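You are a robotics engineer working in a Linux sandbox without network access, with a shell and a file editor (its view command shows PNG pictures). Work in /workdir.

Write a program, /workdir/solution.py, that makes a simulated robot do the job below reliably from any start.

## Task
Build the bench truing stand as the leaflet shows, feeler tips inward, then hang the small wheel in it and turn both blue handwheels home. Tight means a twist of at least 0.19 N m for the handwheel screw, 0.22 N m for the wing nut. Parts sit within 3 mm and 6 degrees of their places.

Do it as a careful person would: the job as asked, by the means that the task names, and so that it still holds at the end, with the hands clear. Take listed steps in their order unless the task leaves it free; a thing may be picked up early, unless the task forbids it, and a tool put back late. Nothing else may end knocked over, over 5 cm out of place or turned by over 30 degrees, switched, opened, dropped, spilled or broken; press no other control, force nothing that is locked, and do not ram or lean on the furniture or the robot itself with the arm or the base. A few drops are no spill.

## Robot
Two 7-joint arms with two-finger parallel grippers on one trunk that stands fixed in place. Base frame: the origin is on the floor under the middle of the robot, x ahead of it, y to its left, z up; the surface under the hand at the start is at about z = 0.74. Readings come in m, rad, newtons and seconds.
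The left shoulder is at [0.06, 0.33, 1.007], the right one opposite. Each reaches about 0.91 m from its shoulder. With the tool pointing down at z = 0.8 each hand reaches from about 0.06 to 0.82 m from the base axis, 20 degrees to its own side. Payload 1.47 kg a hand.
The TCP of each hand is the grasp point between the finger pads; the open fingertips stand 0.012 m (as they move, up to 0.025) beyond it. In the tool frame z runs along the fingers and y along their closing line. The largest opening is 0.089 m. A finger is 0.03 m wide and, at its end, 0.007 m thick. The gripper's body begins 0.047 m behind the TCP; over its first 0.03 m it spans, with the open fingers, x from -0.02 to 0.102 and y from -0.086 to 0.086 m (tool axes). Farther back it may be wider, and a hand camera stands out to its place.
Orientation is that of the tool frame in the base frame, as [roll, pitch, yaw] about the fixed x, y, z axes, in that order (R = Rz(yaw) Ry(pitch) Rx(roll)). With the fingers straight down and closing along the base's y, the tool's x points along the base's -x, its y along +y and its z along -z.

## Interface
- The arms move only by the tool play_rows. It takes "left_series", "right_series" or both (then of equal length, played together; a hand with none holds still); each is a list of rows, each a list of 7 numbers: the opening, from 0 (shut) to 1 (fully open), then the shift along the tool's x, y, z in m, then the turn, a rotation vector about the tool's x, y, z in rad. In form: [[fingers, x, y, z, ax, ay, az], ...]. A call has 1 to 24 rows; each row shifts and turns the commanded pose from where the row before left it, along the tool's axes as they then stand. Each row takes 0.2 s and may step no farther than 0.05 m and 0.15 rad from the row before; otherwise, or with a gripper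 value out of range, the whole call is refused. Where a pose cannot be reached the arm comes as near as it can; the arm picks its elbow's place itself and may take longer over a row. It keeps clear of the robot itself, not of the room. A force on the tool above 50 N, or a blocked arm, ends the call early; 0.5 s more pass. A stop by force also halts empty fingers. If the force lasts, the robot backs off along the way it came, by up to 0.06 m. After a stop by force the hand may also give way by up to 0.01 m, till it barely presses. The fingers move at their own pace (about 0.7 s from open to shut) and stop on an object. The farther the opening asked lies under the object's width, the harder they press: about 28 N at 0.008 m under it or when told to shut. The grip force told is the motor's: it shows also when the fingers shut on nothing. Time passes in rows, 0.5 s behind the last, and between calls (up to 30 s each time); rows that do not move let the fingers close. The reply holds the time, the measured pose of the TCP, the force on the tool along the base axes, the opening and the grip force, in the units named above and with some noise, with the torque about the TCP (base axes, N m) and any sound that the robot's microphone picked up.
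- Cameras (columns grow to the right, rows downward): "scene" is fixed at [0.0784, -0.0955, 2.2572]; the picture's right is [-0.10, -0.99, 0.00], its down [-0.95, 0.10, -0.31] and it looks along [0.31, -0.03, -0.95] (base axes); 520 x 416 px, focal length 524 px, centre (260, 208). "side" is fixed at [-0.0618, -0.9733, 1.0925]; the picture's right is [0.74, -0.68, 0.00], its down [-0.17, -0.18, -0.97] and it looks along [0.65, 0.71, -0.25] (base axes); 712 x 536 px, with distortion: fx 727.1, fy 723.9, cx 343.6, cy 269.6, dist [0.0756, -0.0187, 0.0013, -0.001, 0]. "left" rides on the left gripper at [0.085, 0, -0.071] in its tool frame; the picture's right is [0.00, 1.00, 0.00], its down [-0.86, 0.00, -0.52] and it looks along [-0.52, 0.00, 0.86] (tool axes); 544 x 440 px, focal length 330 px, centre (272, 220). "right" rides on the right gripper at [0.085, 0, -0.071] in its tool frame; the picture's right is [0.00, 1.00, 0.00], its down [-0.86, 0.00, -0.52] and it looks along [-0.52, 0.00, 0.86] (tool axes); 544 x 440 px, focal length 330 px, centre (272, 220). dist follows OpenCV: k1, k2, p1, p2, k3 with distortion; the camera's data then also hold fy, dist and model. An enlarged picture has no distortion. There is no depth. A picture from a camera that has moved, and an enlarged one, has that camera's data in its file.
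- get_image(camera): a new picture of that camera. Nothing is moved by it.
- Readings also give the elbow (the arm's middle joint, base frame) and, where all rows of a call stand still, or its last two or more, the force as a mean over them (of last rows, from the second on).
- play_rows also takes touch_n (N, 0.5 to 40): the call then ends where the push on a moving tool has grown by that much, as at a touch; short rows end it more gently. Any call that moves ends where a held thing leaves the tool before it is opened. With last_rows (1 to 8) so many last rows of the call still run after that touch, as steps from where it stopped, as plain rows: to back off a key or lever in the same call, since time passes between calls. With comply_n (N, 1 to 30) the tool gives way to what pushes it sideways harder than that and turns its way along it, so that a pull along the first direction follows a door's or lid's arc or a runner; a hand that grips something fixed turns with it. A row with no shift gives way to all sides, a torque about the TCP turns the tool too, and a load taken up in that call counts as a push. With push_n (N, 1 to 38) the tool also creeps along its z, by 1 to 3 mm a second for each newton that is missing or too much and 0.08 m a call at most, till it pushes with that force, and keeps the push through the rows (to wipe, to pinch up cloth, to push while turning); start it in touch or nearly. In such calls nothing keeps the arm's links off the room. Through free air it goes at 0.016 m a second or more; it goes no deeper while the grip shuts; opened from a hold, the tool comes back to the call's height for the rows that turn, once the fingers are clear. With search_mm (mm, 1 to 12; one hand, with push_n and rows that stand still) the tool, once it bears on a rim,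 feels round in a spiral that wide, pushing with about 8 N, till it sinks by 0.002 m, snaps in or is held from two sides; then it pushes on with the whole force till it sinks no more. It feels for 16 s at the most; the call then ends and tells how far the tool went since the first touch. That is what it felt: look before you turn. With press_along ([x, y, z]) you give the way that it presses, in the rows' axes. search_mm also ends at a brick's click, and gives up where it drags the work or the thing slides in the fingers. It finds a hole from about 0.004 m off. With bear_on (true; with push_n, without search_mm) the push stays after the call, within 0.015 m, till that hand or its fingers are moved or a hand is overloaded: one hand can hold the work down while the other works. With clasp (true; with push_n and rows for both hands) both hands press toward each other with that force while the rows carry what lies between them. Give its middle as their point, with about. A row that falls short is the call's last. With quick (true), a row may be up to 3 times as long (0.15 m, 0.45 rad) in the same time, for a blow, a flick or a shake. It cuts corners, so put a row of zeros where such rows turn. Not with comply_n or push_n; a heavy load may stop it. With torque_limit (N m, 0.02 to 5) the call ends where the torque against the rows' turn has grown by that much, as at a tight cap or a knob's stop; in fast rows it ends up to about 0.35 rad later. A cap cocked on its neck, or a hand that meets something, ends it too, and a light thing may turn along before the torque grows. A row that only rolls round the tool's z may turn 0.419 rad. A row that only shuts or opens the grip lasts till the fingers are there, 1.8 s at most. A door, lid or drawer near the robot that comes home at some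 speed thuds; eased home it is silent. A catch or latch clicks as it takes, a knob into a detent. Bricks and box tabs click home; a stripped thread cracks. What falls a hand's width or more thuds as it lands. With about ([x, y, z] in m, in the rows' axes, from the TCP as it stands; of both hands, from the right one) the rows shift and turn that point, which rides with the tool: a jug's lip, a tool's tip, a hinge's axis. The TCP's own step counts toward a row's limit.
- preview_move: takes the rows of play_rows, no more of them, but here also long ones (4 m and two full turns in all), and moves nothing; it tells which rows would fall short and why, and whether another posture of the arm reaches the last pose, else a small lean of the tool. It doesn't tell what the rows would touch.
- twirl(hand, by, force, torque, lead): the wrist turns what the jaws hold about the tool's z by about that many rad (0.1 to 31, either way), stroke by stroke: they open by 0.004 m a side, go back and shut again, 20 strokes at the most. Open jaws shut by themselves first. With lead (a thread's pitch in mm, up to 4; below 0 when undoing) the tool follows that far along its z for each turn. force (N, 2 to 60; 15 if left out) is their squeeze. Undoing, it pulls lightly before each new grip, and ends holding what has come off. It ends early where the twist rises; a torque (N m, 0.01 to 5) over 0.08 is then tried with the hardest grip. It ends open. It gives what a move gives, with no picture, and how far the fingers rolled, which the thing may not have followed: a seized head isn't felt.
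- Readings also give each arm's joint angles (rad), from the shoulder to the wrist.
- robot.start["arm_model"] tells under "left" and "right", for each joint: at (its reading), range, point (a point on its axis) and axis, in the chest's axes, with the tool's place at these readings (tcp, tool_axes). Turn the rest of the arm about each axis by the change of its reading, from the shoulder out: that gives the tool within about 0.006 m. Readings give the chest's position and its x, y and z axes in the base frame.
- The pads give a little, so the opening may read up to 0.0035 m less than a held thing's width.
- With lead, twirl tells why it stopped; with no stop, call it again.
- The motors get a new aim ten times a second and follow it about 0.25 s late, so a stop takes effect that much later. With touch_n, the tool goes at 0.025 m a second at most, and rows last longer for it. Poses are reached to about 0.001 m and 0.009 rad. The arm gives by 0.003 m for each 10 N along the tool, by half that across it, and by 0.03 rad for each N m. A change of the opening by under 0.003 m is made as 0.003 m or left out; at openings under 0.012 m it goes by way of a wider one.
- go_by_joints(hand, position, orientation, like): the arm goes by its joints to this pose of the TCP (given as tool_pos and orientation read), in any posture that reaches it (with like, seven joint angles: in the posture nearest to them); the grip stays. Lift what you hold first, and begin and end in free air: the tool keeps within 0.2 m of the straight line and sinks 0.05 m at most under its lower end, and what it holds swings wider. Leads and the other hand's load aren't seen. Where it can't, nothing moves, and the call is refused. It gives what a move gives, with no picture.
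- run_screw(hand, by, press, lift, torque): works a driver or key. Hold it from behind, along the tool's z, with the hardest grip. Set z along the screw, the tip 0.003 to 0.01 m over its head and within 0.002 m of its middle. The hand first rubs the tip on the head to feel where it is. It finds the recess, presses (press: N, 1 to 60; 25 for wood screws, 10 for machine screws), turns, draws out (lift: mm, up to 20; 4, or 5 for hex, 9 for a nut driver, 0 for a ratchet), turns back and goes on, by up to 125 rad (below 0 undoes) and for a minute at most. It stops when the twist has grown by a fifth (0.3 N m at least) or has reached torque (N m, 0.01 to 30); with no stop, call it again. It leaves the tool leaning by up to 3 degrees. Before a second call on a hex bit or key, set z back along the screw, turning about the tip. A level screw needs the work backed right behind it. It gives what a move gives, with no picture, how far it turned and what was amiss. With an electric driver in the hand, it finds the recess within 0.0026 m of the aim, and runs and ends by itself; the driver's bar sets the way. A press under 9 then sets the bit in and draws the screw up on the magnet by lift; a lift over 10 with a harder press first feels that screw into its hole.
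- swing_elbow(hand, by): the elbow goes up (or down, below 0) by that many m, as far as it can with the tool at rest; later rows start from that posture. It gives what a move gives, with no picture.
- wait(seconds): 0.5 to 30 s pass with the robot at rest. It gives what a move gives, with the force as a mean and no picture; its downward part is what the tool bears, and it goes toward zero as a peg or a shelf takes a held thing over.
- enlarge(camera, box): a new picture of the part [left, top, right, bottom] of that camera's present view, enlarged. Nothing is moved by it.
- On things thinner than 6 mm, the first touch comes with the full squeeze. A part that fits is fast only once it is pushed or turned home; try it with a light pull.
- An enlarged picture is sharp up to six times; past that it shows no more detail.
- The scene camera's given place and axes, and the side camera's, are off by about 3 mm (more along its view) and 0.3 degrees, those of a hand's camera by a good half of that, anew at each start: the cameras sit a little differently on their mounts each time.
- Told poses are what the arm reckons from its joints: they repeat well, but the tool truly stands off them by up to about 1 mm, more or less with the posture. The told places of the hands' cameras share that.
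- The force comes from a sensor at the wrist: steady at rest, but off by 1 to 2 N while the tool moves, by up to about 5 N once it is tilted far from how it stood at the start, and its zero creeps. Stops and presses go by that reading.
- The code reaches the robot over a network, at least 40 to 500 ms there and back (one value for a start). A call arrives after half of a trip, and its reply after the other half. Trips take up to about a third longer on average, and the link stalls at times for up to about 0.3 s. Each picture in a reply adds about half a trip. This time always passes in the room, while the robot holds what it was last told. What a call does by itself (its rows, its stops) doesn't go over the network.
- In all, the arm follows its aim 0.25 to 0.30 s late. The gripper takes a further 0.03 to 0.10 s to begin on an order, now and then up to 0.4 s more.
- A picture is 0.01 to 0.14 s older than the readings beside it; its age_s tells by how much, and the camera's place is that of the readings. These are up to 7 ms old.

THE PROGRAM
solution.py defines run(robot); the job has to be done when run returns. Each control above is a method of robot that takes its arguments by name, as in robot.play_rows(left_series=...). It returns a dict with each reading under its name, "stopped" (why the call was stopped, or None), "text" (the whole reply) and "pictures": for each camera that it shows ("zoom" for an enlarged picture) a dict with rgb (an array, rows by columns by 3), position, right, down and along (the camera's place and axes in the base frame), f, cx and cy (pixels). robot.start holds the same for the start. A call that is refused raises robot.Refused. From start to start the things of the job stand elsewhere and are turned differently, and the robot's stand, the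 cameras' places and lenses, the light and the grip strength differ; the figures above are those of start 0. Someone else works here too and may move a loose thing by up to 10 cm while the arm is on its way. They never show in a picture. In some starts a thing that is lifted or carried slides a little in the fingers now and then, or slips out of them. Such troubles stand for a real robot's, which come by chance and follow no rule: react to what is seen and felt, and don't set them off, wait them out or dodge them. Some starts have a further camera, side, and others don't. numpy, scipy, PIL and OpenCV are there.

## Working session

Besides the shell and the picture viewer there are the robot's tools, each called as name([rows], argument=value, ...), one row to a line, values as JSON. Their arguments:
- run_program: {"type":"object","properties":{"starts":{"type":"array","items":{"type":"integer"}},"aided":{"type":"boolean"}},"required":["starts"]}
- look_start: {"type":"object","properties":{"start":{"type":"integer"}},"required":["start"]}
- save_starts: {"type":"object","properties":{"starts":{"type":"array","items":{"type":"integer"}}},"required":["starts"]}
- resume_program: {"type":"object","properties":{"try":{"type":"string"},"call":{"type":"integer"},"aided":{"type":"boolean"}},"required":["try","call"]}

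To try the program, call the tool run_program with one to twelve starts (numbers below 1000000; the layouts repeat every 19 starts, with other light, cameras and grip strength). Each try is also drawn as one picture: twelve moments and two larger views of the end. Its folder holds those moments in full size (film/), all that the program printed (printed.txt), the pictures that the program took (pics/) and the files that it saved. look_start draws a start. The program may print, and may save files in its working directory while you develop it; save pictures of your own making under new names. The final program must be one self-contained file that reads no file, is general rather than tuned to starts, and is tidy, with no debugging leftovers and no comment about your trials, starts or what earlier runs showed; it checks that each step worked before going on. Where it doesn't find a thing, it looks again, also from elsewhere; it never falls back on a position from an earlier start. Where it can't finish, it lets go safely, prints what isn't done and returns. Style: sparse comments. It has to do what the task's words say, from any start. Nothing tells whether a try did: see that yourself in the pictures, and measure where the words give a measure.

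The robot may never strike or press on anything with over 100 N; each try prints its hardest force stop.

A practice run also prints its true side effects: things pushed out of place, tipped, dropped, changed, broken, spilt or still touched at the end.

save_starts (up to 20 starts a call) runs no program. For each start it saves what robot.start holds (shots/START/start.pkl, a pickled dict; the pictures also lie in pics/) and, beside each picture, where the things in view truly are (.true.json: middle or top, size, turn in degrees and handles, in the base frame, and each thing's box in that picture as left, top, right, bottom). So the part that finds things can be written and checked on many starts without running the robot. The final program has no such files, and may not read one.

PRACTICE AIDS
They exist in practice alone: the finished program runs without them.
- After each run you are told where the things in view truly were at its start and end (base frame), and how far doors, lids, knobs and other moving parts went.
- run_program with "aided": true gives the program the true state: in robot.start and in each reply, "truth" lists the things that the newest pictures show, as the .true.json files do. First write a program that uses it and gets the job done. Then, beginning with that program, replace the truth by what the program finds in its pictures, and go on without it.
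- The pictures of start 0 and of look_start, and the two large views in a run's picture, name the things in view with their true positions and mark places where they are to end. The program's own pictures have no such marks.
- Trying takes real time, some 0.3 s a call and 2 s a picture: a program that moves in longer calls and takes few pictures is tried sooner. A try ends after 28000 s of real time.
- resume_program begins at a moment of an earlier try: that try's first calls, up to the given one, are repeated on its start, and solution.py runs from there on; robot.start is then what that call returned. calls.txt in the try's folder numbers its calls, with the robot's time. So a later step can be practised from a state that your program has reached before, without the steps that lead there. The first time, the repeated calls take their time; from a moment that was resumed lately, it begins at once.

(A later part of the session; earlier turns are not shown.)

```bash
cd /workdir; cat src/h_plan.py; sed -n 1,270p src/i_job.py
```

```text
# ---------------------------------------------------------------- choosing grips

HOVER = 48.0


class Stance:
    """A way to hold a thing somewhere: the tool's pose, and the direction in which the open hand leaves it."""

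    def __init__(self, arm, grip, tool, back):
        self.arm, self.grip, self.tool, self.back = arm, grip, tool, back

    @property
    def hover(self):
        return moved(self.tool, HOVER * self.back)


def displaced(tools, d):
    tools = tools.copy()
    tools[:, :3, 3] += d
    return tools


def rate(arm, tools, hulls, fixed, way):
    """The cost of each tool pose, from which the hand also has to go by `way`, and the better way to back off."""
    cost, back = np.full(len(tools), np.inf), -tools[:, :3, 2]
    wrist = tools[:, :3, 3] + 247 * back

    def free(*offsets):
        return np.min([room(displaced(tools[i], d)[:, None] @ hulls[i], fixed, 15.0).min(1) for d in offsets], 0)

    i = np.flatnonzero((wrist[:, 2] > TABLE + 60) & (np.linalg.norm(wrist - arm.chain.shoulder, axis=1) < 780))
    i = i[free(0) > 0.2]
    Q, strain, points = arm.chain.solve(tools[i])
    strain += 2 * ramp(np.abs(Q[:, 6]), 1.9, 2.8) + np.where(room(link_hull(points), fixed, 15.0).min(1) > 4, 0, np.inf)
    cost[i] = 2 * strain + 1 - back[i, 2]
    i = i[np.isfinite(strain) & (np.abs(Q[:, 6]) < arm.chain.limits[6, 1] - 0.2)]
    cost[np.setdiff1d(np.arange(len(tools)), i)] = np.inf
    along, above = (free(*(3 * Z + s * HOVER * d for s in (0.25, 0.6, 1))) for d in (back[i], Z))
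    back[i[above > along + 3]] = Z
    least = np.minimum(np.maximum(along, above), free(3 * Z + way / 2, 3 * Z + way))
    cost[i] += np.where(least > 1, 4 * ramp(least, 12, 1) ** 2 + 3 * ramp(free(3 * Z), 3, 0.5), np.inf)
    for d in HOVER * back[i], way:
        cost[i] += arm.chain.solve(displaced(tools[i], d))[1]
    return cost, back


class Options:
    """For each of some poses of a thing and each grip in `use`, the best stance of one arm and its cost."""

    def __init__(self, arm, kind, poses, fixed, way, use=True, sway=0.0, grips=None):
        self.arm, self.grips = arm, grips or kind.grips
        tilts = sway * np.array((0, -0.7, 0.7, -1, 1) if sway else (0,))
        held = np.array([[turned(g.pose, t * g.pose[:3, 1], kind.centre) @ inv(g.pose) for g in self.grips]
                         for t in tilts])
        placed = (np.array(poses)[:, None] @ kind.turns)[:, :, None, None] @ held
        low = (placed[..., 2, :3] @ kind.shape.corners.T).min(-1) + placed[..., 2, 3]
        placed[..., 2, 3] += low[:, :, :1] - low
        self.tools = (placed @ np.array([g.pose for g in self.grips])).reshape(len(poses), -1, len(self.grips), 4, 4)
        hulls = np.array([hand_hull(g.width + g.slack) for g in self.grips])
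        self.all, self.back = np.full(self.tools.shape[:3], np.inf), np.zeros((*self.tools.shape[:3], 3))
        n, k, g = np.nonzero(np.broadcast_to(use, self.all.shape) & (self.tools[..., 2, 2] < 0.1))
        cost, self.back[n, k, g] = rate(arm, self.tools[n, k, g], hulls[g], fixed, way)
        self.all[n, k, g] = cost + 3 * np.abs(tilts)[k % len(tilts)] + np.array([g.cost / 2 for g in self.grips])[g]

    @property
    def cost(self):
        return self.all.min(1)

    def stance(self, n, g):
        k = self.all[n, :, g].argmin()
        return Stance(self.arm, self.grips[g], self.tools[n, k, g], self.back[n, k, g])


class Spin:
    """The best strokes by which an arm can turn a thing home from the pose T."""

    def __init__(self, arm, kind, T, fixed):
        self.arm, self.grips, grip = arm, kind.grips, kind.grips[0]
        tools = T @ grip.pose @ np.array(spins(36))
        Q, strain, points = arm.chain.solve(tools)
        free = np.min([arm.clearance(tools @ shift(z=z), grip.width + grip.slack, fixed, points=points)
                       for z in (-20, 0, kind.thread.travel)], 0)
        best = np.inf, 0, 0
        for steps in kind.thread.strokes:
            swept = (np.arange(36)[:, None] + np.arange(-1, steps + 2)) % 36
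            roll, least = np.abs(np.unwrap(Q[swept, 6])).max(1), free[swept].min(1)
            cost = 2 * strain + ramp(roll, 1.8, 3) + 4 * ramp(least, 12, 1) ** 2 + 40 / steps - 2
            cost[(roll > arm.chain.limits[6, 1] - 0.05) | (least < 0.5)] = np.inf
            best = min(best, (cost.min(), cost.argmin(), steps))
        self.tool, self.stroke, self.least = tools[best[1]], best[2] * PI / 18, best[0]
        self.cost = np.array([[self.least if g.mounts else np.inf for g in kind.grips]])

    def stance(self, _=0, g=0):
        return Stance(self.arm, self.grips[g], self.tool, -self.tool[:3, 2])


def rest_places(bench, thing):
    """Poses in which the thing can be set down for another grip."""
    kind, B, fixed = thing.kind, bench.base.pose, bench.hull(thing)
    places = [thing.home] if kind.stored else []
    if kind is WASHER:
        places += [bar.pose @ shift(x, 80, 21.3) for bar in bench.all(BAR) for x in (-35, 35)]
    spots = [(s * u, v, 20) for s in (-1, 1) for u, v in ((70, -75), (150, -75), (110, -20), (160, -10))]
    for spot, rest, yaw in itertools.product(spots, kind.parks, np.arange(12) * PI / 6):
        places.append(B @ level(*spot, yaw) @ rest)
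    roomy = room(displaced(np.array(places or [B]), 12 * Z)[:, None] @ kind.hull, fixed).min(1) > 6
    return [T for T, ok in zip(places, roomy) if ok]


def plan(arms, bench, thing, ends):
    """The next carry toward the cheapest end: how to take the thing, and where to rest it if it cannot go there yet.

    `ends` holds the cost of finishing with each arm and grip.
    """
    kind, fixed, lift = thing.kind, bench.hull(thing), thing.kind.lift * Z
    takes = [Options(arm, kind, [kind.plain(thing.pose)], fixed, lift) for arm in arms]
    missed = [thing.missed.count((g.width, g.depth)) for g in kind.grips]
    start, onward = np.array([o.cost[0] for o in takes]) + 3 * np.square(missed), ends
    best = np.isfinite(start) & (start <= np.sort(start, None)[:12].max())
    plain, places = np.array([g.cost < 0.5 for g in kind.grips]), rest_places(bench, thing)
    for rests in range(2 * bool(places)):
        if (start + onward).min() < 8 + 12 * rests:
            break
        picks = [Options(arm, kind, places, fixed, lift, np.isfinite(c)).cost + c for arm, c in zip(arms, onward)]
        worth = np.min(picks, (0, 2)) + 5
        if not np.isfinite(worth).any():
            break
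        useful = [T for T, w in zip(places, worth) if np.isfinite(w)]
        puts = [Options(arm, kind, useful, fixed, lift, b | plain, kind.sway) for arm, b in zip(arms, best)]
        through = np.array([o.cost for o in puts]) + worth[np.isfinite(worth), None]
        onward = np.minimum(ends, through.min(1))
    a, g = np.unravel_index((start + onward).argmin(), start.shape)
    if not np.isfinite(start[a, g] + onward[a, g]):
        return None
    if onward[a, g] == ends[a, g]:
        return takes[a].stance(0, g), None, None
    n = through[a, :, g].argmin()
    return takes[a].stance(0, g), puts[a].stance(n, g), useful[n]
# ---------------------------------------------------------------- looking round

UNSEEN = np.array([block(150, 1200, -1200, 1200, 0, 970), block(560, 1200, -1200, 1200, 0, 1020),
                   block(720, 1200, -1200, 1200, 0, 2000)])
ROUNDS = [[((400, -500), (400, -480)), ((470, 30), (490, 0)), ((520, 270), (580, 290)), ((410, 420), (410, 390)),
           ((540, -200), (600, -240)), ((420, -270), (400, -290)), ((560, -450), (620, -460))],
          [((480, -580), (520, -480)), ((450, -100), (480, -260)), ((560, -320), (700, -330)),
           ((450, 160), (480, 330)), ((520, 520), (580, 440))]]


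class Scouting:
    """Moves the arms about the bench and finds things with their cameras."""

    def __init__(self, robot):
        readings = dict(robot.start)
        self.arms = [Arm(robot, side, readings) for side in ('left', 'right')]
        self.bench = Bench()

    def other(self, arm):
        return self.arms[arm is self.arms[0]]

    def obstacles(self, arm):
        return np.concatenate([self.bench.hull(*(a.held for a in self.arms)), self.other(arm).hull])

    def park(self, arm):
        if not arm.parked:
            arm.travel(arm.berth, self.obstacles(arm))
            arm.parked = True

    def go(self, arm, goal, gap=None):
        self.park(self.other(arm))
        arm.parked = False
        arm.travel(goal, self.obstacles(arm), gap)

    def overview(self, stations):
        """Pictures of the bench from high above, each with the arm that took it."""
        pictures = []
        for eye, target in stations:
            arm, eye = self.arms[eye[1] < 0], np.r_[eye, 1200.0]
            arm = self.other(arm) if arm.held else arm
            goal = aimed(eye, (*target, TABLE), eye - arm.chain.shoulder)
            try:
                if self.bench.all(BASE) and self.bench.all(LEAFLET):
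                    self.go(arm, goal, WIDEST)
                else:
                    arm.travel(goal, np.concatenate([UNSEEN, self.other(arm).hull]), WIDEST)
            except Trouble:
                continue
            pictures.append((arm, arm.picture()))
        return pictures

    def seat_cameras(self, views):
        mounts = adjust(self.bench.things, views, {arm.side: MOUNT for arm in self.arms})
        for arm in self.arms:
            arm.mount = mounts[arm.side]

    def take_stock(self):
        bench, pictures = self.bench, [(arm, arm.lens) for arm in self.arms]
        for stations in ROUNDS:
            pictures += self.overview(stations)
            for arm in self.arms:
                arm.white, arm.mount = white_of([p for a, p in pictures if a is arm]), MOUNT
            views = [arm.view(p) for arm, p in pictures]
            self.seat_cameras(views)
            bench.find_large(views)
            views = [arm.view(p) for arm, p in pictures]
            self.seat_cameras(views)
            bench.find_rest(views)
            bench.find_back(views)
            missing = [kind.name for kind, count in KIT.items() if len(bench.all(kind)) < count]
            note('stock', missing, bench.back, [(t.kind.name[:3], *t.middle.round().astype(int).tolist()) for t in bench.things])
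            if not missing:
                return
        if not bench.all(BASE):
            raise Trouble('the base is nowhere to be seen')

    def spy(self, point, radius):
        """Views of the surroundings of a point, from one side after another."""
        point = np.r_[point[:2], TABLE + 10]
        for aside in (-50, 0), (10, 110), (10, -110), (-170, 0):
            for rise, arm in itertools.product((0, 90, 180), sorted(self.arms, key=lambda a: norm(a.chain.shoulder - point))):
                eye = point + (*aside, min(270 + 1.6 * radius, 450) + rise)
                goal = aimed(eye, point, eye - arm.chain.shoulder)[None]
                if not arm.held and np.isfinite(arm.chain.solve(goal)[1][0]) and arm.clearance(goal, WIDEST, self.bench.hull())[0] > 25:
                    try:
                        self.go(arm, goal[0], WIDEST)
                    except Trouble:
                        continue
                    yield arm.look(point, 125 + radius)
                    break

    def relocate(self, arm, thing):
        """Looks closely at where the thing should be; tells whether it is there."""
        kind, bench = thing.kind, self.bench
        view = arm.look(thing.middle, kind.shape.radius + 12)
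        support, T = bench.refine(kind, in_phase(kind, thing.pose, [view], bench.shapes(thing)), [view], thing)
        note('relocate', kind.name, support, (kind.nearest(T, thing.pose) - thing.pose)[:3, 3], np.degrees(apart(kind.nearest(T, thing.pose), thing.pose)[1]),
             show=(view, [(kind.shape, T)]))
        if support < 0.4:
            found = bench.search(kind, [view], thing, around=thing.middle, span=kind.shape.radius, least=0.3)
            if not found:
                return False
            support, T = bench.refine(kind, in_phase(kind, found[0], [view], bench.shapes(thing)), [view], thing)
            note('searched', support, (T - thing.pose)[:3, 3], show=(view, [(kind.shape, T)]))
            if support < 0.4:
                return False
            if kind is FEELER and T[2, 2] > 0.9:
                T = min((T @ spin for spin in spins(4)), key=lambda U: apart(U, thing.pose)[1])
        thing.pose = T if kind.round else kind.nearest(T, thing.pose)
        return True

    def review(self, stations):
        """Looks over the bench again, and searches for whatever is no longer where it was."""
        bench, views = self.bench, [arm.view(p) for arm, p in self.overview(stations)]
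        for thing in [t for t in bench.things if t.seat is None and t.kind in KIT and t.kind is not LEAFLET]:
            kind = thing.kind
            if thing in [arm.held for arm in self.arms] or thing.known and kind.shape.radius < 38:
                continue
            support = bench.refine(kind, thing.pose, views, thing)[0] if thing.known else 0.0
            if support < 0.35:
                found = bench.search(kind, views, thing, least=max(support + 0.1, 0.55 if kind is WASHER else 0.35))
                note('review', kind.name, support, [apply(T, kind.shape.middle).round() for T in found])
                if found:
                    bench.place(thing, found[0])

    def seek(self, thing):
        """Finds a thing that is not where it was thought to be."""
        kind, bench, last, views = thing.kind, self.bench, thing.middle, []
        thing.known = False
        for view in self.spy(last, kind.shape.radius):
            views.append(view)
            found = (kind is not WASHER and bench.search(kind, views, thing, least=0.42)
                     or bench.search(kind, views[-1:], thing, around=last, span=130, least=0.55 if kind is WASHER else 0.42))
            note('seek', kind.name, last.round(), [(apply(T, kind.shape.middle).round(), T[2, :3]) for T in found], show=(view, [(kind.shape, T) for T in found]))
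            if found:
                return bench.place(thing, found[0])
        for stations in ROUNDS:
            self.review(stations)
            if thing.known:
                return None
        raise Trouble(f'the {kind.name} is nowhere to be seen')


# ---------------------------------------------------------------- handling

STAND_SEEN = 0.25


class Handling(Scouting):
    """Takes things and sets them down."""

    def pick(self, thing, take):
        """Takes the thing and lifts it; False if it turns out to lie otherwise than planned for."""
        arm, grip, kind, before = take.arm, take.grip, thing.kind, thing.kind.plain(thing.pose)
        self.go(arm, take.hover, grip.width + grip.slack)
        thing.known = self.relocate(arm, thing)
        after = kind.nearest(kind.plain(thing.pose), before)
        tool, fixed = after @ inv(before) @ take.tool, self.bench.hull(thing)
        if not thing.known or not kind.alike(after, before, 8, 0.2) or arm.clearance(tool[None], arm.opening, fixed)[0] < 0:
            return False
        arm.move(moved(tool, (grip.depth + 6) * take.back), 15)
        arm.settle(arm.aim, 0.6)
        low = 0 < bottom(tool @ hand_hull(grip.width)) - apply(thing.pose, kind.shape.corners)[:, 2].min() < 1.8
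        if arm.touch(tool, 4) and apart(arm.pose, tool)[0] > 2:
            note('blocked', (arm.pose - tool)[:3, 3])
            thing.missed.append((grip.width, grip.depth))
            arm.move(take.hover, 15)
            return False
        arm.settle(tool)
        if low and kind is not BAR:
            arm.touch(moved(tool, -4.5 * Z), 2, 0.8)
            note('floor', (arm.pose - tool)[:3, 3], arm.force)
        arm.set_gap(max(grip.width - 10, 0))
        note('gripped', kind.name, arm.gap, (arm.pose - tool)[:3, 3], arm.force)
        held = -min(4, 0.7 * grip.width) < arm.gap - grip.width < 2.5
        if held and kind is FEELER and not self.see_tip(arm, thing):
            thing.pose, held = thing.pose @ turn(Z, PI), False
        thing.missed = [] if held else thing.missed + [(grip.width, grip.depth)]
        if not held:
            arm.set_gap(grip.width + grip.slack)
            arm.move(take.hover, 15)
            return False
        arm.take(thing)
        arm.grip[1, 3] = inv(grip.pose)[1, 3]
        arm.move(moved(arm.aim, kind.lift * Z), 10)
        return True

    def see_tip(self, arm, thing):
        """Tells by its red face whether the gripped feeler's tip points as thought."""
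        view = arm.look(apply(thing.pose, 50 * Z), 30)
        side = np.sign(apply(inv(thing.pose), view.eye)[0])
        red = share_of('red', view, apply(thing.pose, [(side * 4.8, y, 61) for y in (-1, 0, 1)]))
        note('tip', side, red, show=(view, [(FEELER.shape, thing.pose)]))
        return (red > 0.5) != (side > 0)

    def see_held(self, arm, view):
        """Sees how the held thing sits in the fingers; it may have slid or swung."""
        thing, kind = arm.held, arm.held.kind
        others, pads = self.bench.shapes(thing), view.tool @ shift(z=tip(arm.gap) - 6)
        reaches, T = (3, 2, 1.2, 0.8, 0.5, 0.4), in_phase(kind, view.tool @ arm.grip, [view], others)
        slips = [np.eye(4), *(shift(x, 0, z) for x, z in ((0, 5), (0, 10), (5, 0), (-5, 0))),
                 *(turn(Y, a) for a in (-0.5, -0.3, -0.15, 0.15, 0.3, 0.5)), *(turn(X, a) for a in (-0.25, 0.25))]
        firm = fit_kind(kind, [T], [view], (1.5, 0.5, 0.2, 0.006, 0.006, 0.015), others, reaches, pads)
        slid = fit_kind(kind, [pads @ slip @ inv(pads) @ T for slip in slips], [view],
                        (1.5, 0.5, 1.0, 0.03, 0.05, 0.03), others, reaches, pads)
        T, support = slid if slid[1] > firm[1] + 0.1 else firm
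        change = inv(pads) @ kind.nearest(T, view.tool @ arm.grip) @ inv(view.tool @ arm.grip) @ pads
        note('held', firm[1], slid[1], change[:3, 3], np.degrees(rotvec(change)))
        thing.pose = kind.nearest(T, view.tool @ arm.grip)
        arm.grip = inv(view.tool) @ thing.pose
        return support

    def see_stand(self, view, point):
        """Fits the base and what is mounted on it to a close view; gives how well they fit."""
        bench, mounted = self.bench, [t for t in self.bench.things if t.seat is not None]
        parts = [(BASE.shape, np.eye(4)), *POST_SHAPES, *((t.kind.shape, t.seat) for t in mounted)]
        B = level(*bench.base.pose[:2, 3], TABLE, yaw_of(bench.base.pose[:3, 0]))

        def fitted(T, reaches):
            return fit(parts, level(*T[:2, 3], TABLE, yaw_of(T[:3, 0])), [view], (2, 2, 0.7, 0.001, 0.001, 0.004),
                       bench.shapes(bench.base, *mounted), reaches, pose(point))

        tries = [fitted(moved(B, np.r_[d, 0]), (3, 2, 1.2, 0.8)) for d in ((0, 0), *circle(4, 6))]
        T, support = fitted(max(tries, key=lambda c: c[1] + 0.04 * (c is tries[0]))[0], (1.5, 1.2, 0.8, 0.6, 0.5, 0.4))
        note('stand', support, apply(T @ inv(B), point) - point, np.degrees(rotvec(T @ inv(B)))[2])
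        if support > STAND_SEEN:
            bench.move_stand(T)
        return support

    def release(self, stance):
        arm = stance.arm
        if arm.held:
            arm.held.pose, arm.held = arm.pose @ arm.grip, None
        arm.set_gap(stance.grip.width + stance.grip.slack)
        arm.play(arm.line(moved(arm.aim, HOVER * stance.back), 12))

    def set_down(self, thing, put, place):
        arm, kind = put.arm, thing.kind
        self.go(arm, moved(put.tool, kind.lift * Z))
        view = arm.look(apply(arm.pose @ arm.grip, kind.shape.middle), kind.shape.radius + 25)
        self.see_held(arm, view)
        wanted = put.tool @ inv(put.grip.pose)
        wanted = kind.nearest(wanted, put.tool @ arm.grip)

        def posed(share):
            tool = turned(put.tool, share * rotvec(wanted @ inv(put.tool @ arm.grip)), put.tool[:3, 3])
            T = tool @ arm.grip
            drop = apply(wanted, kind.shape.corners)[:, 2].min() - apply(T, kind.shape.corners)[:, 2].min()
            return moved(tool, np.r_[(apply(wanted, kind.centre) - apply(T, kind.centre))[:2], drop])

        tools = np.array([posed(share) for share in (1, 0.7, 0.4, 0)])
        free = arm.clearance(tools, arm.gap + put.grip.slack, self.bench.hull(thing))
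        tool = tools[np.argmax(np.minimum(free, -0.5))]
        if kind.stored and kind.alike(place, thing.home, 3, 0.1):
            arm.settle(moved(tool, kind.lift * Z))
            if arm.touch(moved(tool, 4 * Z), 2.5, 3):
                arm.feel(-Z, 4, 4)
        else:
            arm.move(moved(tool, 7 * Z), 12)
        met = arm.touch(moved(arm.aim, ((tool - arm.aim)[2, 3] - 2.5) * Z), 2.5, 1.2)
        note('set down', met, free, (arm.pose - tool)[:3, 3], arm.force, show=(view, [(kind.shape, thing.pose)]))
        self.release(put)
        thing.pose = place
        thing.known = self.relocate(arm, thing)

    def put_aside(self, arm):
        """Sets the held thing down wherever its present seat in the fingers allows."""
        thing, kind = arm.held, arm.held.kind
        grip, places = Grip(inv(arm.grip), arm.width, 0, 0, False, 10), [thing.home, *rest_places(self.bench, thing)]
        puts = Options(arm, kind, places, self.bench.hull(thing), kind.lift * Z, sway=kind.sway, grips=[grip])
```

```bash
cd /workdir; sed -n 270,600p src/i_job.py; cat dev/rec.py
```

```text
        puts = Options(arm, kind, places, self.bench.hull(thing), kind.lift * Z, sway=kind.sway, grips=[grip])
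        n = puts.cost[:, 0].argmin()
        if not np.isfinite(puts.cost[n, 0]):
            raise Trouble(f'there is no place to set the {kind.name} down')
        self.set_down(thing, puts.stance(n, 0), places[n])


# ---------------------------------------------------------------- the job

class Job(Handling):
    def __init__(self, robot):
        super().__init__(robot)
        self.sites = sites()

    def ends(self, site, thing):
        """Each arm's options for holding the thing at the site."""
        B, kind = self.bench.base.pose, site.kind
        if kind is NUT:
            return [Spin(arm, kind, B @ site.seat, self.bench.hull(thing)) for arm in self.arms]
        way, use = (site.entry + 10) * B[:3, :3] @ site.axis, [g.mounts for g in kind.grips]
        ends = [Options(arm, kind, [B @ site.seat], self.bench.hull(thing), way, use) for arm in self.arms]
        for options in ends:
            sight = apply(B @ site.seat, site.focus) - (options.tools @ MOUNT)[..., :3, 3]
            options.all += 3 * (1 - np.abs(sight @ unit(way)) / np.linalg.norm(sight, axis=-1)) * site.axis[2]
        return ends

    def choose(self, site):
        """The thing to fetch for a site, the options for mounting it, and the next carry."""
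        kind, bench, goal = site.kind, self.bench, (self.bench.base.pose @ site.seat)[:3, 3]
        if not bench.loose(kind):
            bench.things.append(Thing(kind, pose(goal)))
            bench.things[-1].known = False
        for thing in bench.loose(kind):
            if not thing.known:
                self.seek(thing)
        for thing in sorted(bench.loose(kind), key=lambda t: norm(t.middle - goal) - 500 * (apart(t.pose, t.home)[0] > 15)):
            ends = self.ends(site, thing)
            carry = plan(self.arms, bench, thing, np.array([o.cost[0] for o in ends]))
            if carry:
                return thing, ends, carry
        raise Trouble(f'no hand can bring the {kind.name} to its place')

    def fetch(self, site):
        """Takes a thing in a grip that suits the site; gives the stance for mounting it."""
        for _ in range(10):
            thing, ends, (take, put, place) = self.choose(site)
            note('plan', thing.kind.name, take.arm.side, thing.kind.grips.index(take.grip), put is None)
            if self.pick(thing, take):
                if put is None:
                    return ends[self.arms.index(take.arm)].stance(0, thing.kind.grips.index(take.grip))
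                self.set_down(thing, put, place)
        raise Trouble(f'the {site.kind.name} cannot be taken')

    def line_up(self, site, arm, seat, height):
        """Brings the held thing before its site by sight; gives the tool's pose with the thing at its seat."""
        bench = self.bench
        for _ in range(5):
            before = bench.base.pose @ seat @ inv(arm.grip)
            axis = bench.base.pose[:3, :3] @ site.axis
            self.go(arm, moved(before, (height + 6.5) * axis))
            point = apply(arm.pose @ arm.grip, site.focus)
            view = arm.look(point, site.span)
            self.see_held(arm, view)
            if self.see_stand(view, point) < STAND_SEEN:
                self.review(ROUNDS[0][1:5])
            tool = bench.base.pose @ seat @ inv(arm.grip)
            note('aim', (tool - before)[:3, 3], show=(view, bench.shapes()))
            if arm.clearance(tool[None], arm.gap + 4, bench.hull(arm.held))[0] < -1.5:
                break
            if not arm.parked and np.all(np.less(apart(before, tool), (5, 0.06))):
                arm.move(moved(tool, height * axis), 10)
                arm.settle(moved(tool, height * axis), 0.3)
                return tool
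        raise Trouble(f'the {site.kind.name} cannot be lined up with its place')

    def insert(self, site, arm, seat):
        """Lines the held thing up and slides it in as far as it goes."""
        def left():
            return np.dot((arm.pose - tool)[:3, 3], axis)

        def push():
            arm.touch(moved(arm.aim, -(left() + site.beyond) * axis), 3, 1.5)

        for _ in range(3):
            tool = self.line_up(site, arm, seat, site.entry + 2.5)
            axis = self.bench.base.pose[:3, :3] @ site.axis
            push()
            note('in', left(), (arm.pose - tool)[:3, 3], arm.force)
            if left() > site.entry - 4:
                arm.feel(-axis, 5, 4)
                note('felt', left(), (arm.pose - tool)[:3, 3], arm.force)
            if 2.5 < left() < site.entry - 4:
                arm.wiggle(-axis, (tool @ arm.grip)[:3, 3], 0.04)
                push()
                note('wiggled', left(), (arm.pose - tool)[:3, 3], arm.force)
            if left() < 4.5:
                return
            arm.move(moved(arm.aim, (site.entry + 6 - left()) * axis), 5)
        raise Trouble(f'the {site.kind.name} does not go in')

    def start_nut(self, site, arm, seat):
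        """Sets the held nut on its stud and gives it a first half turn; gives the tool's pose at the stud's top."""
        for attempt in range(5):
            tool = self.line_up(site, arm, seat, 3.5)
            arm.touch(moved(tool, -5 * Z), 2.5, 1.0)
            if attempt and (tool - arm.pose)[2, 3] < 1.2:
                arm.feel(-Z, 4)
            arm.roll(PI, 0.2, push_n=4, torque_limit=0.15)
            note('started', (arm.pose - tool)[:3, 3], arm.force, arm.twist)
            if (tool - arm.pose)[2, 3] > 1.0 and arm.twist < 0.1 and arm.holds_back(Z):
                return tool
            arm.roll(-(rotvec(inv(tool) @ arm.aim)[2] + 1) % (2 * PI) - 2 * PI + 1)
            arm.move(moved(arm.aim, 9 * Z), 2)
        raise Trouble('the wing nut does not take the thread')

    def regrip(self, arm, start, stroke):
        """Lets go, rolls back to the start of the stroke and takes hold again; gives the idle twist."""
        grip, clear = arm.held.kind.grips[0], arm.held.kind.thread.clear
        gap, high = grip.width + grip.slack, start @ shift(z=-clear)
        arm.play([arm.aim, *([arm.aim @ shift(z=-clear / 2), arm.aim @ shift(z=-clear)] if clear else [])], gap)
        arm.aim, idle = arm.pose, arm.twist
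        path = [high @ turn(Z, a) for a in np.linspace(stroke, 0, int(stroke / 0.41) + 2)]
        path += [high, start @ shift(z=-clear / 2), start, start, start] if clear else [start, start]
        if arm.play(path, [gap] * (len(path) - 1) + [max(grip.width - 14, 0)]) or not -3 < arm.gap - grip.width < 3:
            raise Trouble(f'the {arm.held.kind.name} is not where it was')
        return idle

    def run_home(self, arm, top, stroke, roll, idle=0.0):
        """Turns the held thing, which is on its thread, till it is tight.

        `top` is the tool's pose at the thread's beginning and a stroke's start, `roll` how far it has come from that.
        """
        thread, axis = arm.held.kind.thread, top[:3, 2]
        start, taken, snug = pose(arm.pose[:3, 3], top[:3, :3]), arm.pose, 0
        for _ in range(90):
            if roll > stroke - 0.04:
                chord = (arm.pose - taken)[:3, 3]
                off = (taken - start)[:3, 3] + (chord + np.cross(axis, chord) / np.tan(stroke / 2)) / 2
                start = moved(start, np.clip(off - axis * (off @ axis), -1, 1))
                roll, idle, taken = 0.0, self.regrip(arm, start, stroke), arm.pose
            left = thread.travel - (start - top)[:3, 3] @ axis
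            if snug:
                came, stopped = arm.roll(0.05, 0.03)
            else:
                near = left < 1.5 + thread.lead * stroke / (2 * PI)
                came, stopped = arm.roll(stroke - roll, 0.15 if near else 0.4, thread.lead, torque_limit=0.13)
            roll, start = roll + came, moved(start, thread.lead * came / (2 * PI) * axis)
            note('stroke', roll, left, (inv(start) @ arm.pose)[:3, 3], arm.force @ start[:3, :3], '%.3f' % (arm.twist - idle), arm.gap, bool(stopped))
            if arm.twist - idle > thread.twist:
                if left > 3.5:
                    break
                return
            snug = 3 if stopped or arm.twist - idle > 0.12 else max(snug - 1, 0)
        raise Trouble(f'the {arm.held.kind.name} does not come tight')

    def see_mounted(self, arm, site, guesses=()):
        """Gives the pose in which the site's thing is seen, or None if it is not at its seat."""
        bench, thing, kind, seat = self.bench, site.thing, site.kind, site.thing.seat
        thing.pose, thing.seat, thing.known = bench.base.pose @ seat, None, True
        point = apply(thing.pose, site.focus) + 10 * Z
        view = arm.look(point, site.span)
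        self.see_stand(view, point)
        thing.pose, thing.seat, others = bench.base.pose @ seat, seat, bench.shapes(thing)
        T = in_phase(kind, thing.pose, [view], others)
        T, support = fit_kind(kind, [T, *(T @ guess for guess in guesses)], [view], (3, 3, 3, 0.03, 0.03, 0.1),
                              others, (3, 2, 1.3, 0.9, 0.6))
        aside = norm(np.cross(apply(T, kind.shape.middle) - thing.middle, unit(thing.middle - view.eye)))
        note('mounted', support, aside, (T - thing.pose)[:3, 3], np.degrees(apart(kind.nearest(T, thing.pose), thing.pose)[1]), show=(view, others + [(kind.shape, T)]))
        return T if support > site.seen and aside < site.play else None

    def lose(self, site):
        site.thing.seat, site.thing.known, site.thing = None, False, None
        raise Trouble(f'the {site.kind.name} is not at its place')

    def tamp(self, stance, tool):
        """Presses a washer that has caught on its stud down with the fingertips."""
        arm = stance.arm
        arm.move(moved(tool, 18 * Z), 10, 13)
        arm.settle(arm.aim)
        arm.touch(moved(tool, -1.5 * Z), 4, 1.5)
        note('tamped', (arm.pose - tool)[:3, 3], arm.force)
        arm.move(moved(tool, 18 * Z), 10)
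        self.release(stance)

    def tighten(self, site):
        """Takes hold of a thing that is on its thread or in its bore, and turns it home."""
        thing, kind, bench, grip = site.thing, site.kind, self.bench, site.kind.grips[0]
        spin = min((Spin(arm, kind, bench.base.pose @ site.seat, bench.hull(thing)) for arm in self.arms),
                   key=lambda s: s.least)
        if not np.isfinite(spin.least):
            raise Trouble(f'no hand has room to turn the {kind.name}')
        arm, stance = spin.arm, spin.stance()
        note('spin', arm.side, spin.least, spin.stroke)
        self.go(arm, stance.hover, grip.width + grip.slack)
        guesses = [turn(Z, a) @ shift(z=z) for a in np.arange(12) * PI / 12 for z in (-5, 0, 5)] if kind is NUT else ()
        T = self.see_mounted(arm, site, guesses)
        if T is None:
            self.lose(site)
        top = frame((bench.base.pose @ site.seat @ grip.pose)[:3, 3], stance.tool[:3, 2], stance.tool[:3, 0])
        sunk = np.clip((T @ grip.pose - top)[:3, 3] @ top[:3, 2], -5, kind.thread.travel)
        roll = rotvec(inv(top) @ T @ grip.pose)[2] % PI * (kind is NUT)
        tool = top @ turn(Z, roll) @ shift(z=sunk)
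        arm.move(tool @ shift(z=-14), 12)
        arm.settle(arm.aim)
        arm.touch(tool, 4)
        arm.settle(tool)
        idle = arm.twist
        arm.set_gap(max(grip.width - 14, 0))
        note('gripped', arm.gap, sunk, roll, (inv(tool) @ arm.pose)[:3, 3], arm.force @ top[:3, :3], arm.twist - idle, arm.joints)
        if not -3 < arm.gap - grip.width < 3:
            raise Trouble(f'the {kind.name} is not between the fingers')
        arm.take(thing)
        if sunk < 2:
            roll += arm.roll(min(spin.stroke - roll, PI), 0.2, push_n=4, torque_limit=0.15)[0]
            note('started', roll, (inv(top) @ arm.pose)[:3, 3], arm.force @ top[:3, :3], arm.twist - idle, arm.joints)
        self.run_home(arm, top, spin.stroke, roll, idle)
        self.leave_tight(site, stance)

    def leave_tight(self, site, stance):
        held = inv(self.bench.base.pose) @ stance.arm.pose @ stance.arm.grip
        self.release(stance)
        site.thing.seat = frame(site.seat[:3, 3] - site.kind.thread.travel * site.axis, site.seat[:3, 2], held[:3, 0])
        self.bench.move_stand(self.bench.base.pose)
        site.done = True

    def mount(self, site):
        stance, bench, kind = self.fetch(site), self.bench, site.kind
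        arm, thing = stance.arm, stance.arm.held
        seat = kind.nearest(inv(bench.base.pose) @ stance.tool @ inv(stance.grip.pose),
                            inv(bench.base.pose) @ stance.tool @ arm.grip)
        try:
            if kind is NUT:
                top = self.start_nut(site, arm, seat)
                site.thing, thing.seat = thing, moved(seat, -6 * Z)
                self.run_home(arm, top, PI, PI)
                return self.leave_tight(site, stance)
            self.insert(site, arm, seat)
        except Slipped:
            if site.thing or norm((thing.pose - bench.base.pose @ seat)[:3, 3]) > site.entry + 12:
                raise
        tool = arm.pose
        self.release(stance)
        site.thing, thing.seat = thing, moved(seat, -site.drop * Z)
        if kind.thread:
            return self.tighten(site)
        T = self.see_mounted(arm, site)
        if T is None and kind is WASHER:
            self.tamp(stance, pose((bench.base.pose @ seat @ inv(arm.grip))[:3, 3], tool[:3, :3]))
            T = self.see_mounted(arm, site)
        if T is None:
            self.lose(site)
        if kind is WASHER:
            sight = unit(T[:3, 3] - (arm.pose @ arm.mount)[:3, 3])
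            off = (T - thing.pose)[:3, 3] - sight * (T - thing.pose)[2, 3] / sight[2]
            thing.seat = moved(thing.seat, np.clip(off, -0.8, 0.8) @ bench.base.pose[:3, :3])
        site.done = True

    def recover(self):
        """Empties the hands after a step has gone wrong."""
        for arm in self.arms:
            arm.aim = arm.pose
            if arm.held and arm.held.seat is None:
                self.put_aside(arm)
            elif arm.held or arm.gap < 10:
                arm.held = None
                arm.set_gap(arm.gap + 11)

    def work(self):
        if not self.bench.things:
            self.take_stock()
        for site in self.sites:
            if not site.done:
                checkpoint(self, site)
            for attempt in itertools.count(1):
                if site.done:
                    break
                try:
                    self.recover()
                    (self.tighten if site.thing else self.mount)(site)
                except Trouble as trouble:
                    note('TROUBLE', trouble)
                    checkpoint(self, 'trouble')
                    if attempt == 6:
                        raise

    def withdraw(self):
        """Ends with empty hands, clear of the work."""
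        for arm in sorted(self.arms, key=lambda a: a.parked):
            with suppress(Trouble):
                self.recover()
            with suppress(Trouble):
                if arm.held:
                    arm.touch(moved(arm.aim, (TABLE - arm.aim[2, 3]) * Z), 3, 5)
                    self.release(Stance(arm, Grip(arm.grip, arm.gap, 0, 0, False, 12), arm.aim, Z))
            with suppress(Trouble):
                self.park(arm)


def run(robot):
    job = Job(robot)
    try:
        job.work()
    except Trouble as trouble:
        print(f'Stopped: {trouble}.')
    finally:
        job.withdraw()
    undone = Counter(site.kind.name for site in job.sites if not site.done)
    print('Not done: ' + ', '.join(f'{n} x {name}' for name, n in undone.items()) if undone else
          'The stand is built, the wheel hangs in it and both handwheels are home.')
import pickle,time,os,sys,traceback,json,glob
np.set_printoptions(precision=2,suppress=True,linewidth=200)
DEV=json.load(open('/workdir/dev/conf.json'))
class Rec:
    def __init__(s,robot):
        s.robot=robot; s.start=robot.start; s.Refused=robot.Refused; s.n=0; s.t=0; s.truth=None; s.rd={k:v for k,v in robot.start.items() if k!='pictures'}; s.shots=[]
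    def __getattr__(s,name):
        f=getattr(s.robot,name)
        def g(**k):
            s.n+=1; r=f(**k); s.t=r.get('t',s.t)
            s.rd.update({a:b for a,b in r.items() if a!='pictures'})
            ex={a:b for a,b in r.items() if not a.startswith(('left','right','chest','pictures','text','stopped','truth')) and a!='t' and name not in('preview_move','enlarge','get_image') and 'since the first' not in a and 'stops so far' not in a}
            st=(r.get('stopped') or '').replace('the force on the tool changed by as much as was asked','touch').split('; the commanded')[0]
            if (st and 'touch' not in st) or ex or name=='twirl' or 'search_mm' in k: note('  reply',name,st[:140],ex or '',[l for l in r['text'].split('\n') if not l.startswith(('left','right','chest','t:','stopped in'))] if name=='twirl' else '')
            if name=='preview_move' and 'fall short' in r['text']: note('  preview',r['text'][:300].replace('\n',' '),np.array(s.rd[list(k)[0][:-7]+'_joint angles']))
            if name in('get_image','enlarge'):
                p=list(r['pictures'].values())[0]
                s.truth=r.get('truth'); s.shots.append(dict(n=s.n,cam=k['camera'],rd={a:b for a,b in s.rd.items() if a!='arm_model'},pic={a:b for a,b in p.items() if a!='rgb'}))
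                pickle.dump(s.shots,open('shots.pkl','wb'))
            return r
        return g
REC=JOB=None
NAMES={'base':'stand base','upright':'stand upright','gauge bar':'gauge bar','washer':'stud washer','wing nut':'wing nut','feeler':'rim feeler','handwheel':'handwheel screw','wheel':'small spoked wheel'}
def overlay(view,items,gamma=0.8):
    im=np.ascontiguousarray((255*np.clip(view.image/255,0,1)**gamma).astype(np.uint8)[:,:,::-1])
    for sh,T in items:
        i,o=visible_edges(sh,T,view,[x for x in items if x[1] is not T]+view.blocks)
        for (u,v),oo in zip(view.project(apply(T,sh.points[i])),o):
            cv2.circle(im,(int((u-.5)*8),int((v-.5)*8)),8,(255,0,255) if oo else (255,255,0),-1,cv2.LINE_AA,3)
    return im
def note(*a,show=None):
    n,t=(REC.n,REC.t) if REC else (0,0)
    line='[%d %.0fs] '%(n,t)+' '.join('%.2f'%x if isinstance(x,(float,np.floating)) else str(x) for x in a).replace('array','')
    if REC is None: print(line); return
    if REC.truth and JOB and a[0] in('aim','set down','mounted','relocate','searched'):
        def err(k,T):
            c=apply(T,k.shape.corners); m=(c.min(0)+c.max(0))/2 if k is not BASE else apply(T,k.shape.middle)
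            d=[m-1000*np.array(x['centre']) for x in REC.truth if x['name']==NAMES.get(k.name) and 'centre' in x]
            return min(d,key=norm).round(1) if d else None
        h=[x.held for x in JOB.arms if x.held]
        if a[0] in('aim','set down') and h: line+=' ERR %s'%err(h[0].kind,h[0].pose)
        elif show: k=[k for k in KIT if k.shape is show[1][-1][0]]; line+=' ERR %s'%err(k[0],show[1][-1][1]) if k else ''
        if a[0]=='aim': line+=' B %s'%err(BASE,JOB.bench.base.pose)
    open('log.txt','a').write(line+'\n')
    if show: cv2.imwrite('ov_%04d_%s.png'%(n,str(a[0]).replace(' ','')),overlay(*show))
KINDS={k.name:k for k in (BASE,LEAFLET,TRAY,UPRIGHT,BAR,WASHER,NUT,FEELER,SCREW,WHEEL,CRADLE,CHOCK)}
def dump_state(job):
    b=job.bench; ix=lambda t:None if t is None else b.things.index(t)
    return dict(n=REC.n,back=b.back,things=[{**t.__dict__,'kind':t.kind.name} for t in b.things],sites=[{k:v for k,v in s.__dict__.items() if k in('done',)}|dict(thing=ix(s.thing)) for s in job.sites],
      arms=[{k:v for k,v in a.__dict__.items() if k not in('robot','readings','chain','held')}|dict(held=ix(a.held)) for a in job.arms],rd={k:v for k,v in job.arms[0].readings.items() if k!='pictures'})
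def load_state(robot,st):
    class S: pass
    r=S(); r.start={**st['rd'],'pictures':{a['side']:a['lens'] for a in st['arms']}}
    job=Job(r); b=job.bench; b.back=st.get('back',775)
    for d in st['things']:
        t=Thing(KINDS[d['kind']],d['pose']); t.__dict__.update({k:v for k,v in d.items() if k!='kind'}); b.things.append(t)
    for s,d in zip(job.sites,st['sites']): s.__dict__.update(d); s.thing=None if d['thing'] is None else b.things[d['thing']]; s.done=d.get('done',s.thing is not None)
    for a,d in zip(job.arms,st['arms']): a.__dict__.update(d); a.robot=robot; a.held=None if d['held'] is None else b.things[d['held']]
    return job
class Enough(BaseException): pass
def checkpoint(job,site):
    k=job.sites.index(site) if isinstance(site,Site) else site
    if REC is None: return
    note('=== site',k); pickle.dump(dump_state(job),open('state_%s_%d.pkl'%(k,REC.n),'wb'))
    if k==DEV.get('until'): raise Enough()
def run(robot):
    global REC,JOB
    REC=Rec(robot)
    if DEV.get('state'):
        st=pickle.load(open(glob.glob('/workdir/runs/'+DEV['state'])[0],'rb')); REC.n=DEV.get('call',st['n']); st['rd'].update({k:v for k,v in robot.start.items() if k!='pictures'}); REC.rd.update(st['rd']); job=load_state(REC,st); note('resumed',st['rd']['t'],robot.start.get('t'))
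    else: job=Job(REC)
    JOB=job
    for k in DEV.get('skip',[]): job.sites[k].skip=True
    try:
        exec(open('/workdir/dev/'+DEV['script']).read(),globals()|dict(job=job)) if DEV.get('script') else job.work()
        if not DEV.get('script'): job.withdraw()
    except Enough: pass
    except Exception:
        note(traceback.format_exc()); print('FAILED',traceback.format_exc().split('\n')[-2]); job.withdraw()
```

```bash
cd /workdir; cat lg; grep -h "limit" runs/028_start35/log.txt | head -8; grep -n "limit" runs/028_start35/log.txt | cut -c1-30; python3 - <<'E'
import glob,re,collections,numpy as np
d=collections.defaultdict(list)
for f in glob.glob('runs/02[5-8]_*/log.txt'):
    for l in open(f):
        m=re.match(r'\[\d+ \d+s\] relocate ([a-z ]+) ([\d.]+)',l)
        if m: d[m[1]].append(float(m[2]))
for k,v in d.items(): print(k,len(v),np.percentile(v,[0,3,10,25,50,90]).round(2))
E
```

```text
#!/usr/bin/env python3
# lg RUN [from to] [width]
import sys,glob,re
a=sys.argv[1:]; f=glob.glob('/workdir/runs/'+a[0].replace(':','_start')+('' if ':' in a[0] else '*')+'/log.txt')[0]
lo,hi=(int(a[1]),int(a[2])) if len(a)>2 else (0,1e9); w=int(a[3]) if len(a)>3 else 150; n=0; last=None; seen=set()
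for l in open(f):
    m=re.match(r'\[(\d+) (\d+)s\] *(.*)',l)
    if m: n=int(m[1]); t=m[3]
    elif l.startswith('    ') or not l.strip(' ~^\n'): continue
    else: t=l.strip()
    t=re.sub(r" *\{'stops so far.*",'',t).strip()
    if t in('reply play_rows','reply go_by_joints','reply get_image') or t.endswith('): touch') or t.startswith(('File ','elbow')) or (n,t[:40]) in seen: continue
    seen.add((n,t[:40]))
    if not lo<=n<=hi or 'get_image' in t or 'torque grew' in t or t.startswith('stroke') and 'ALL' not in a: continue
    t=re.sub(r'(\d\.\d)\d+(?=[ \]])',r'\1',t) if 0 else t
    t=re.sub(r'\[[^\[\]]*\]',lambda x:'('+' '.join('%g'%round(float(v),1) if re.match(r'^-?[\d.]+(e.*)?$',v) else v for v in x[0][1:-1].replace(',',' ').split())+')',t).replace('reply play_rows stopped in ','').replace('it sank and bears again, or is held from two sides','sank')[:w]
    print(('' if n==last else '\n%d '%n)+t,end='; '); last=n
print()
[211 348s]   reply play_rows stopped in row 8 (right hand): the force on the tool passed its limit at 50 N (the readings are from after the stop) {'stops so far': '1, the hardest at 50 N'} 
[212 350s]   reply play_rows stopped in row 3 (right hand): the force on the tool passed its limit at 50 N (the readings are from after the stop) {'stops so far': '2, the hardest at 50 N'} 
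[213 351s]   reply play_rows stopped in row 1 (right hand): the force on the tool passed its limit at 50 N (the readings are from after the stop) {'stops so far': '3, the hardest at 50 N'} 
[215 354s]   reply play_rows stopped in row 3 (right hand): the force on the tool passed its limit at 50 N (the readings are from after the stop) {'stops so far': '4, the hardest at 50 N'} 
[356 643s]   reply play_rows stopped in row 1 (right hand): the force on the tool passed its limit at 50 N (the readings are from after the stop) {'stops so far': '5, the hardest at 50 N'} 
75:[211 348s]   reply play_row
76:[212 350s]   reply play_row
77:[213 351s]   reply play_row
79:[215 354s]   reply play_row
249:[356 643s]   reply play_ro
wing nut 137 [0.   0.06 0.14 0.44 0.53 0.65]
upright 29 [0.5  0.5  0.52 0.59 0.64 0.7 ]
gauge bar 15 [0.03 0.24 0.58 0.68 0.7  0.79]
washer 55 [0.03 0.06 0.63 0.7  0.72 0.74]
feeler 12 [0.53 0.54 0.55 0.57 0.64 0.72]
wheel 19 [0.73 0.74 0.74 0.74 0.76 0.78]
handwheel 4 [0.51 0.52 0.56 0.62 0.68 0.77]
```

```bash
cd /workdir; ./lg 028:35 185 222 200; sed -n 205,216p runs/028_start35/calls.txt | cut -c1-260
```

```text
186 in -0.96 (0.1 0.1 -1) (0.4 0 0.3); 
189 stand 0.72 (-0.3 -0.1 -0.8) -0.22; mounted 0.76 0.55 (0.8 0.9 1.8) 0.41 ERR (0.3 0.8 0.8); === site 6; plan wing nut right 64 False; 
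194 relocate wing nut 0.55 (0.4 0.3 -0) 0.20 ERR (-0.8 -1.2 -0.1); 
202 floor (0.2 -0.7 -2.3) (0.1 0.1 0.4); 
203 gripped wing nut 34.80 (0.2 -0.5 -1.2) (0.1 0.3 1.9); 
209 held 0.49 0.48 (-0.4 -0.2 0) (0 -0 -0.1); 
211 row 8 (right hand): the force on the tool passed its limit at 50 N (the readings are from after the stop); 
212 row 3 (right hand): the force on the tool passed its limit at 50 N (the readings are from after the stop); 
213 row 1 (right hand): the force on the tool passed its limit at 50 N (the readings are from after the stop); 
215 row 3 (right hand): the force on the tool passed its limit at 50 N (the readings are from after the stop); set down True (0.5 0.5 0.6 0.6) (1.4 0.8 0.9) (0 0.4 1.2) ERR (0.9 -1.4 -0.2); 
218 relocate wing nut 0.61 (2.3 2.8 0) 15.12 ERR (1.5 -2.3 -1); plan wing nut left 3 False; 
222 reply swing_elbow; sed: can't read runs/028_start35/calls.txt: No such file or directory
```

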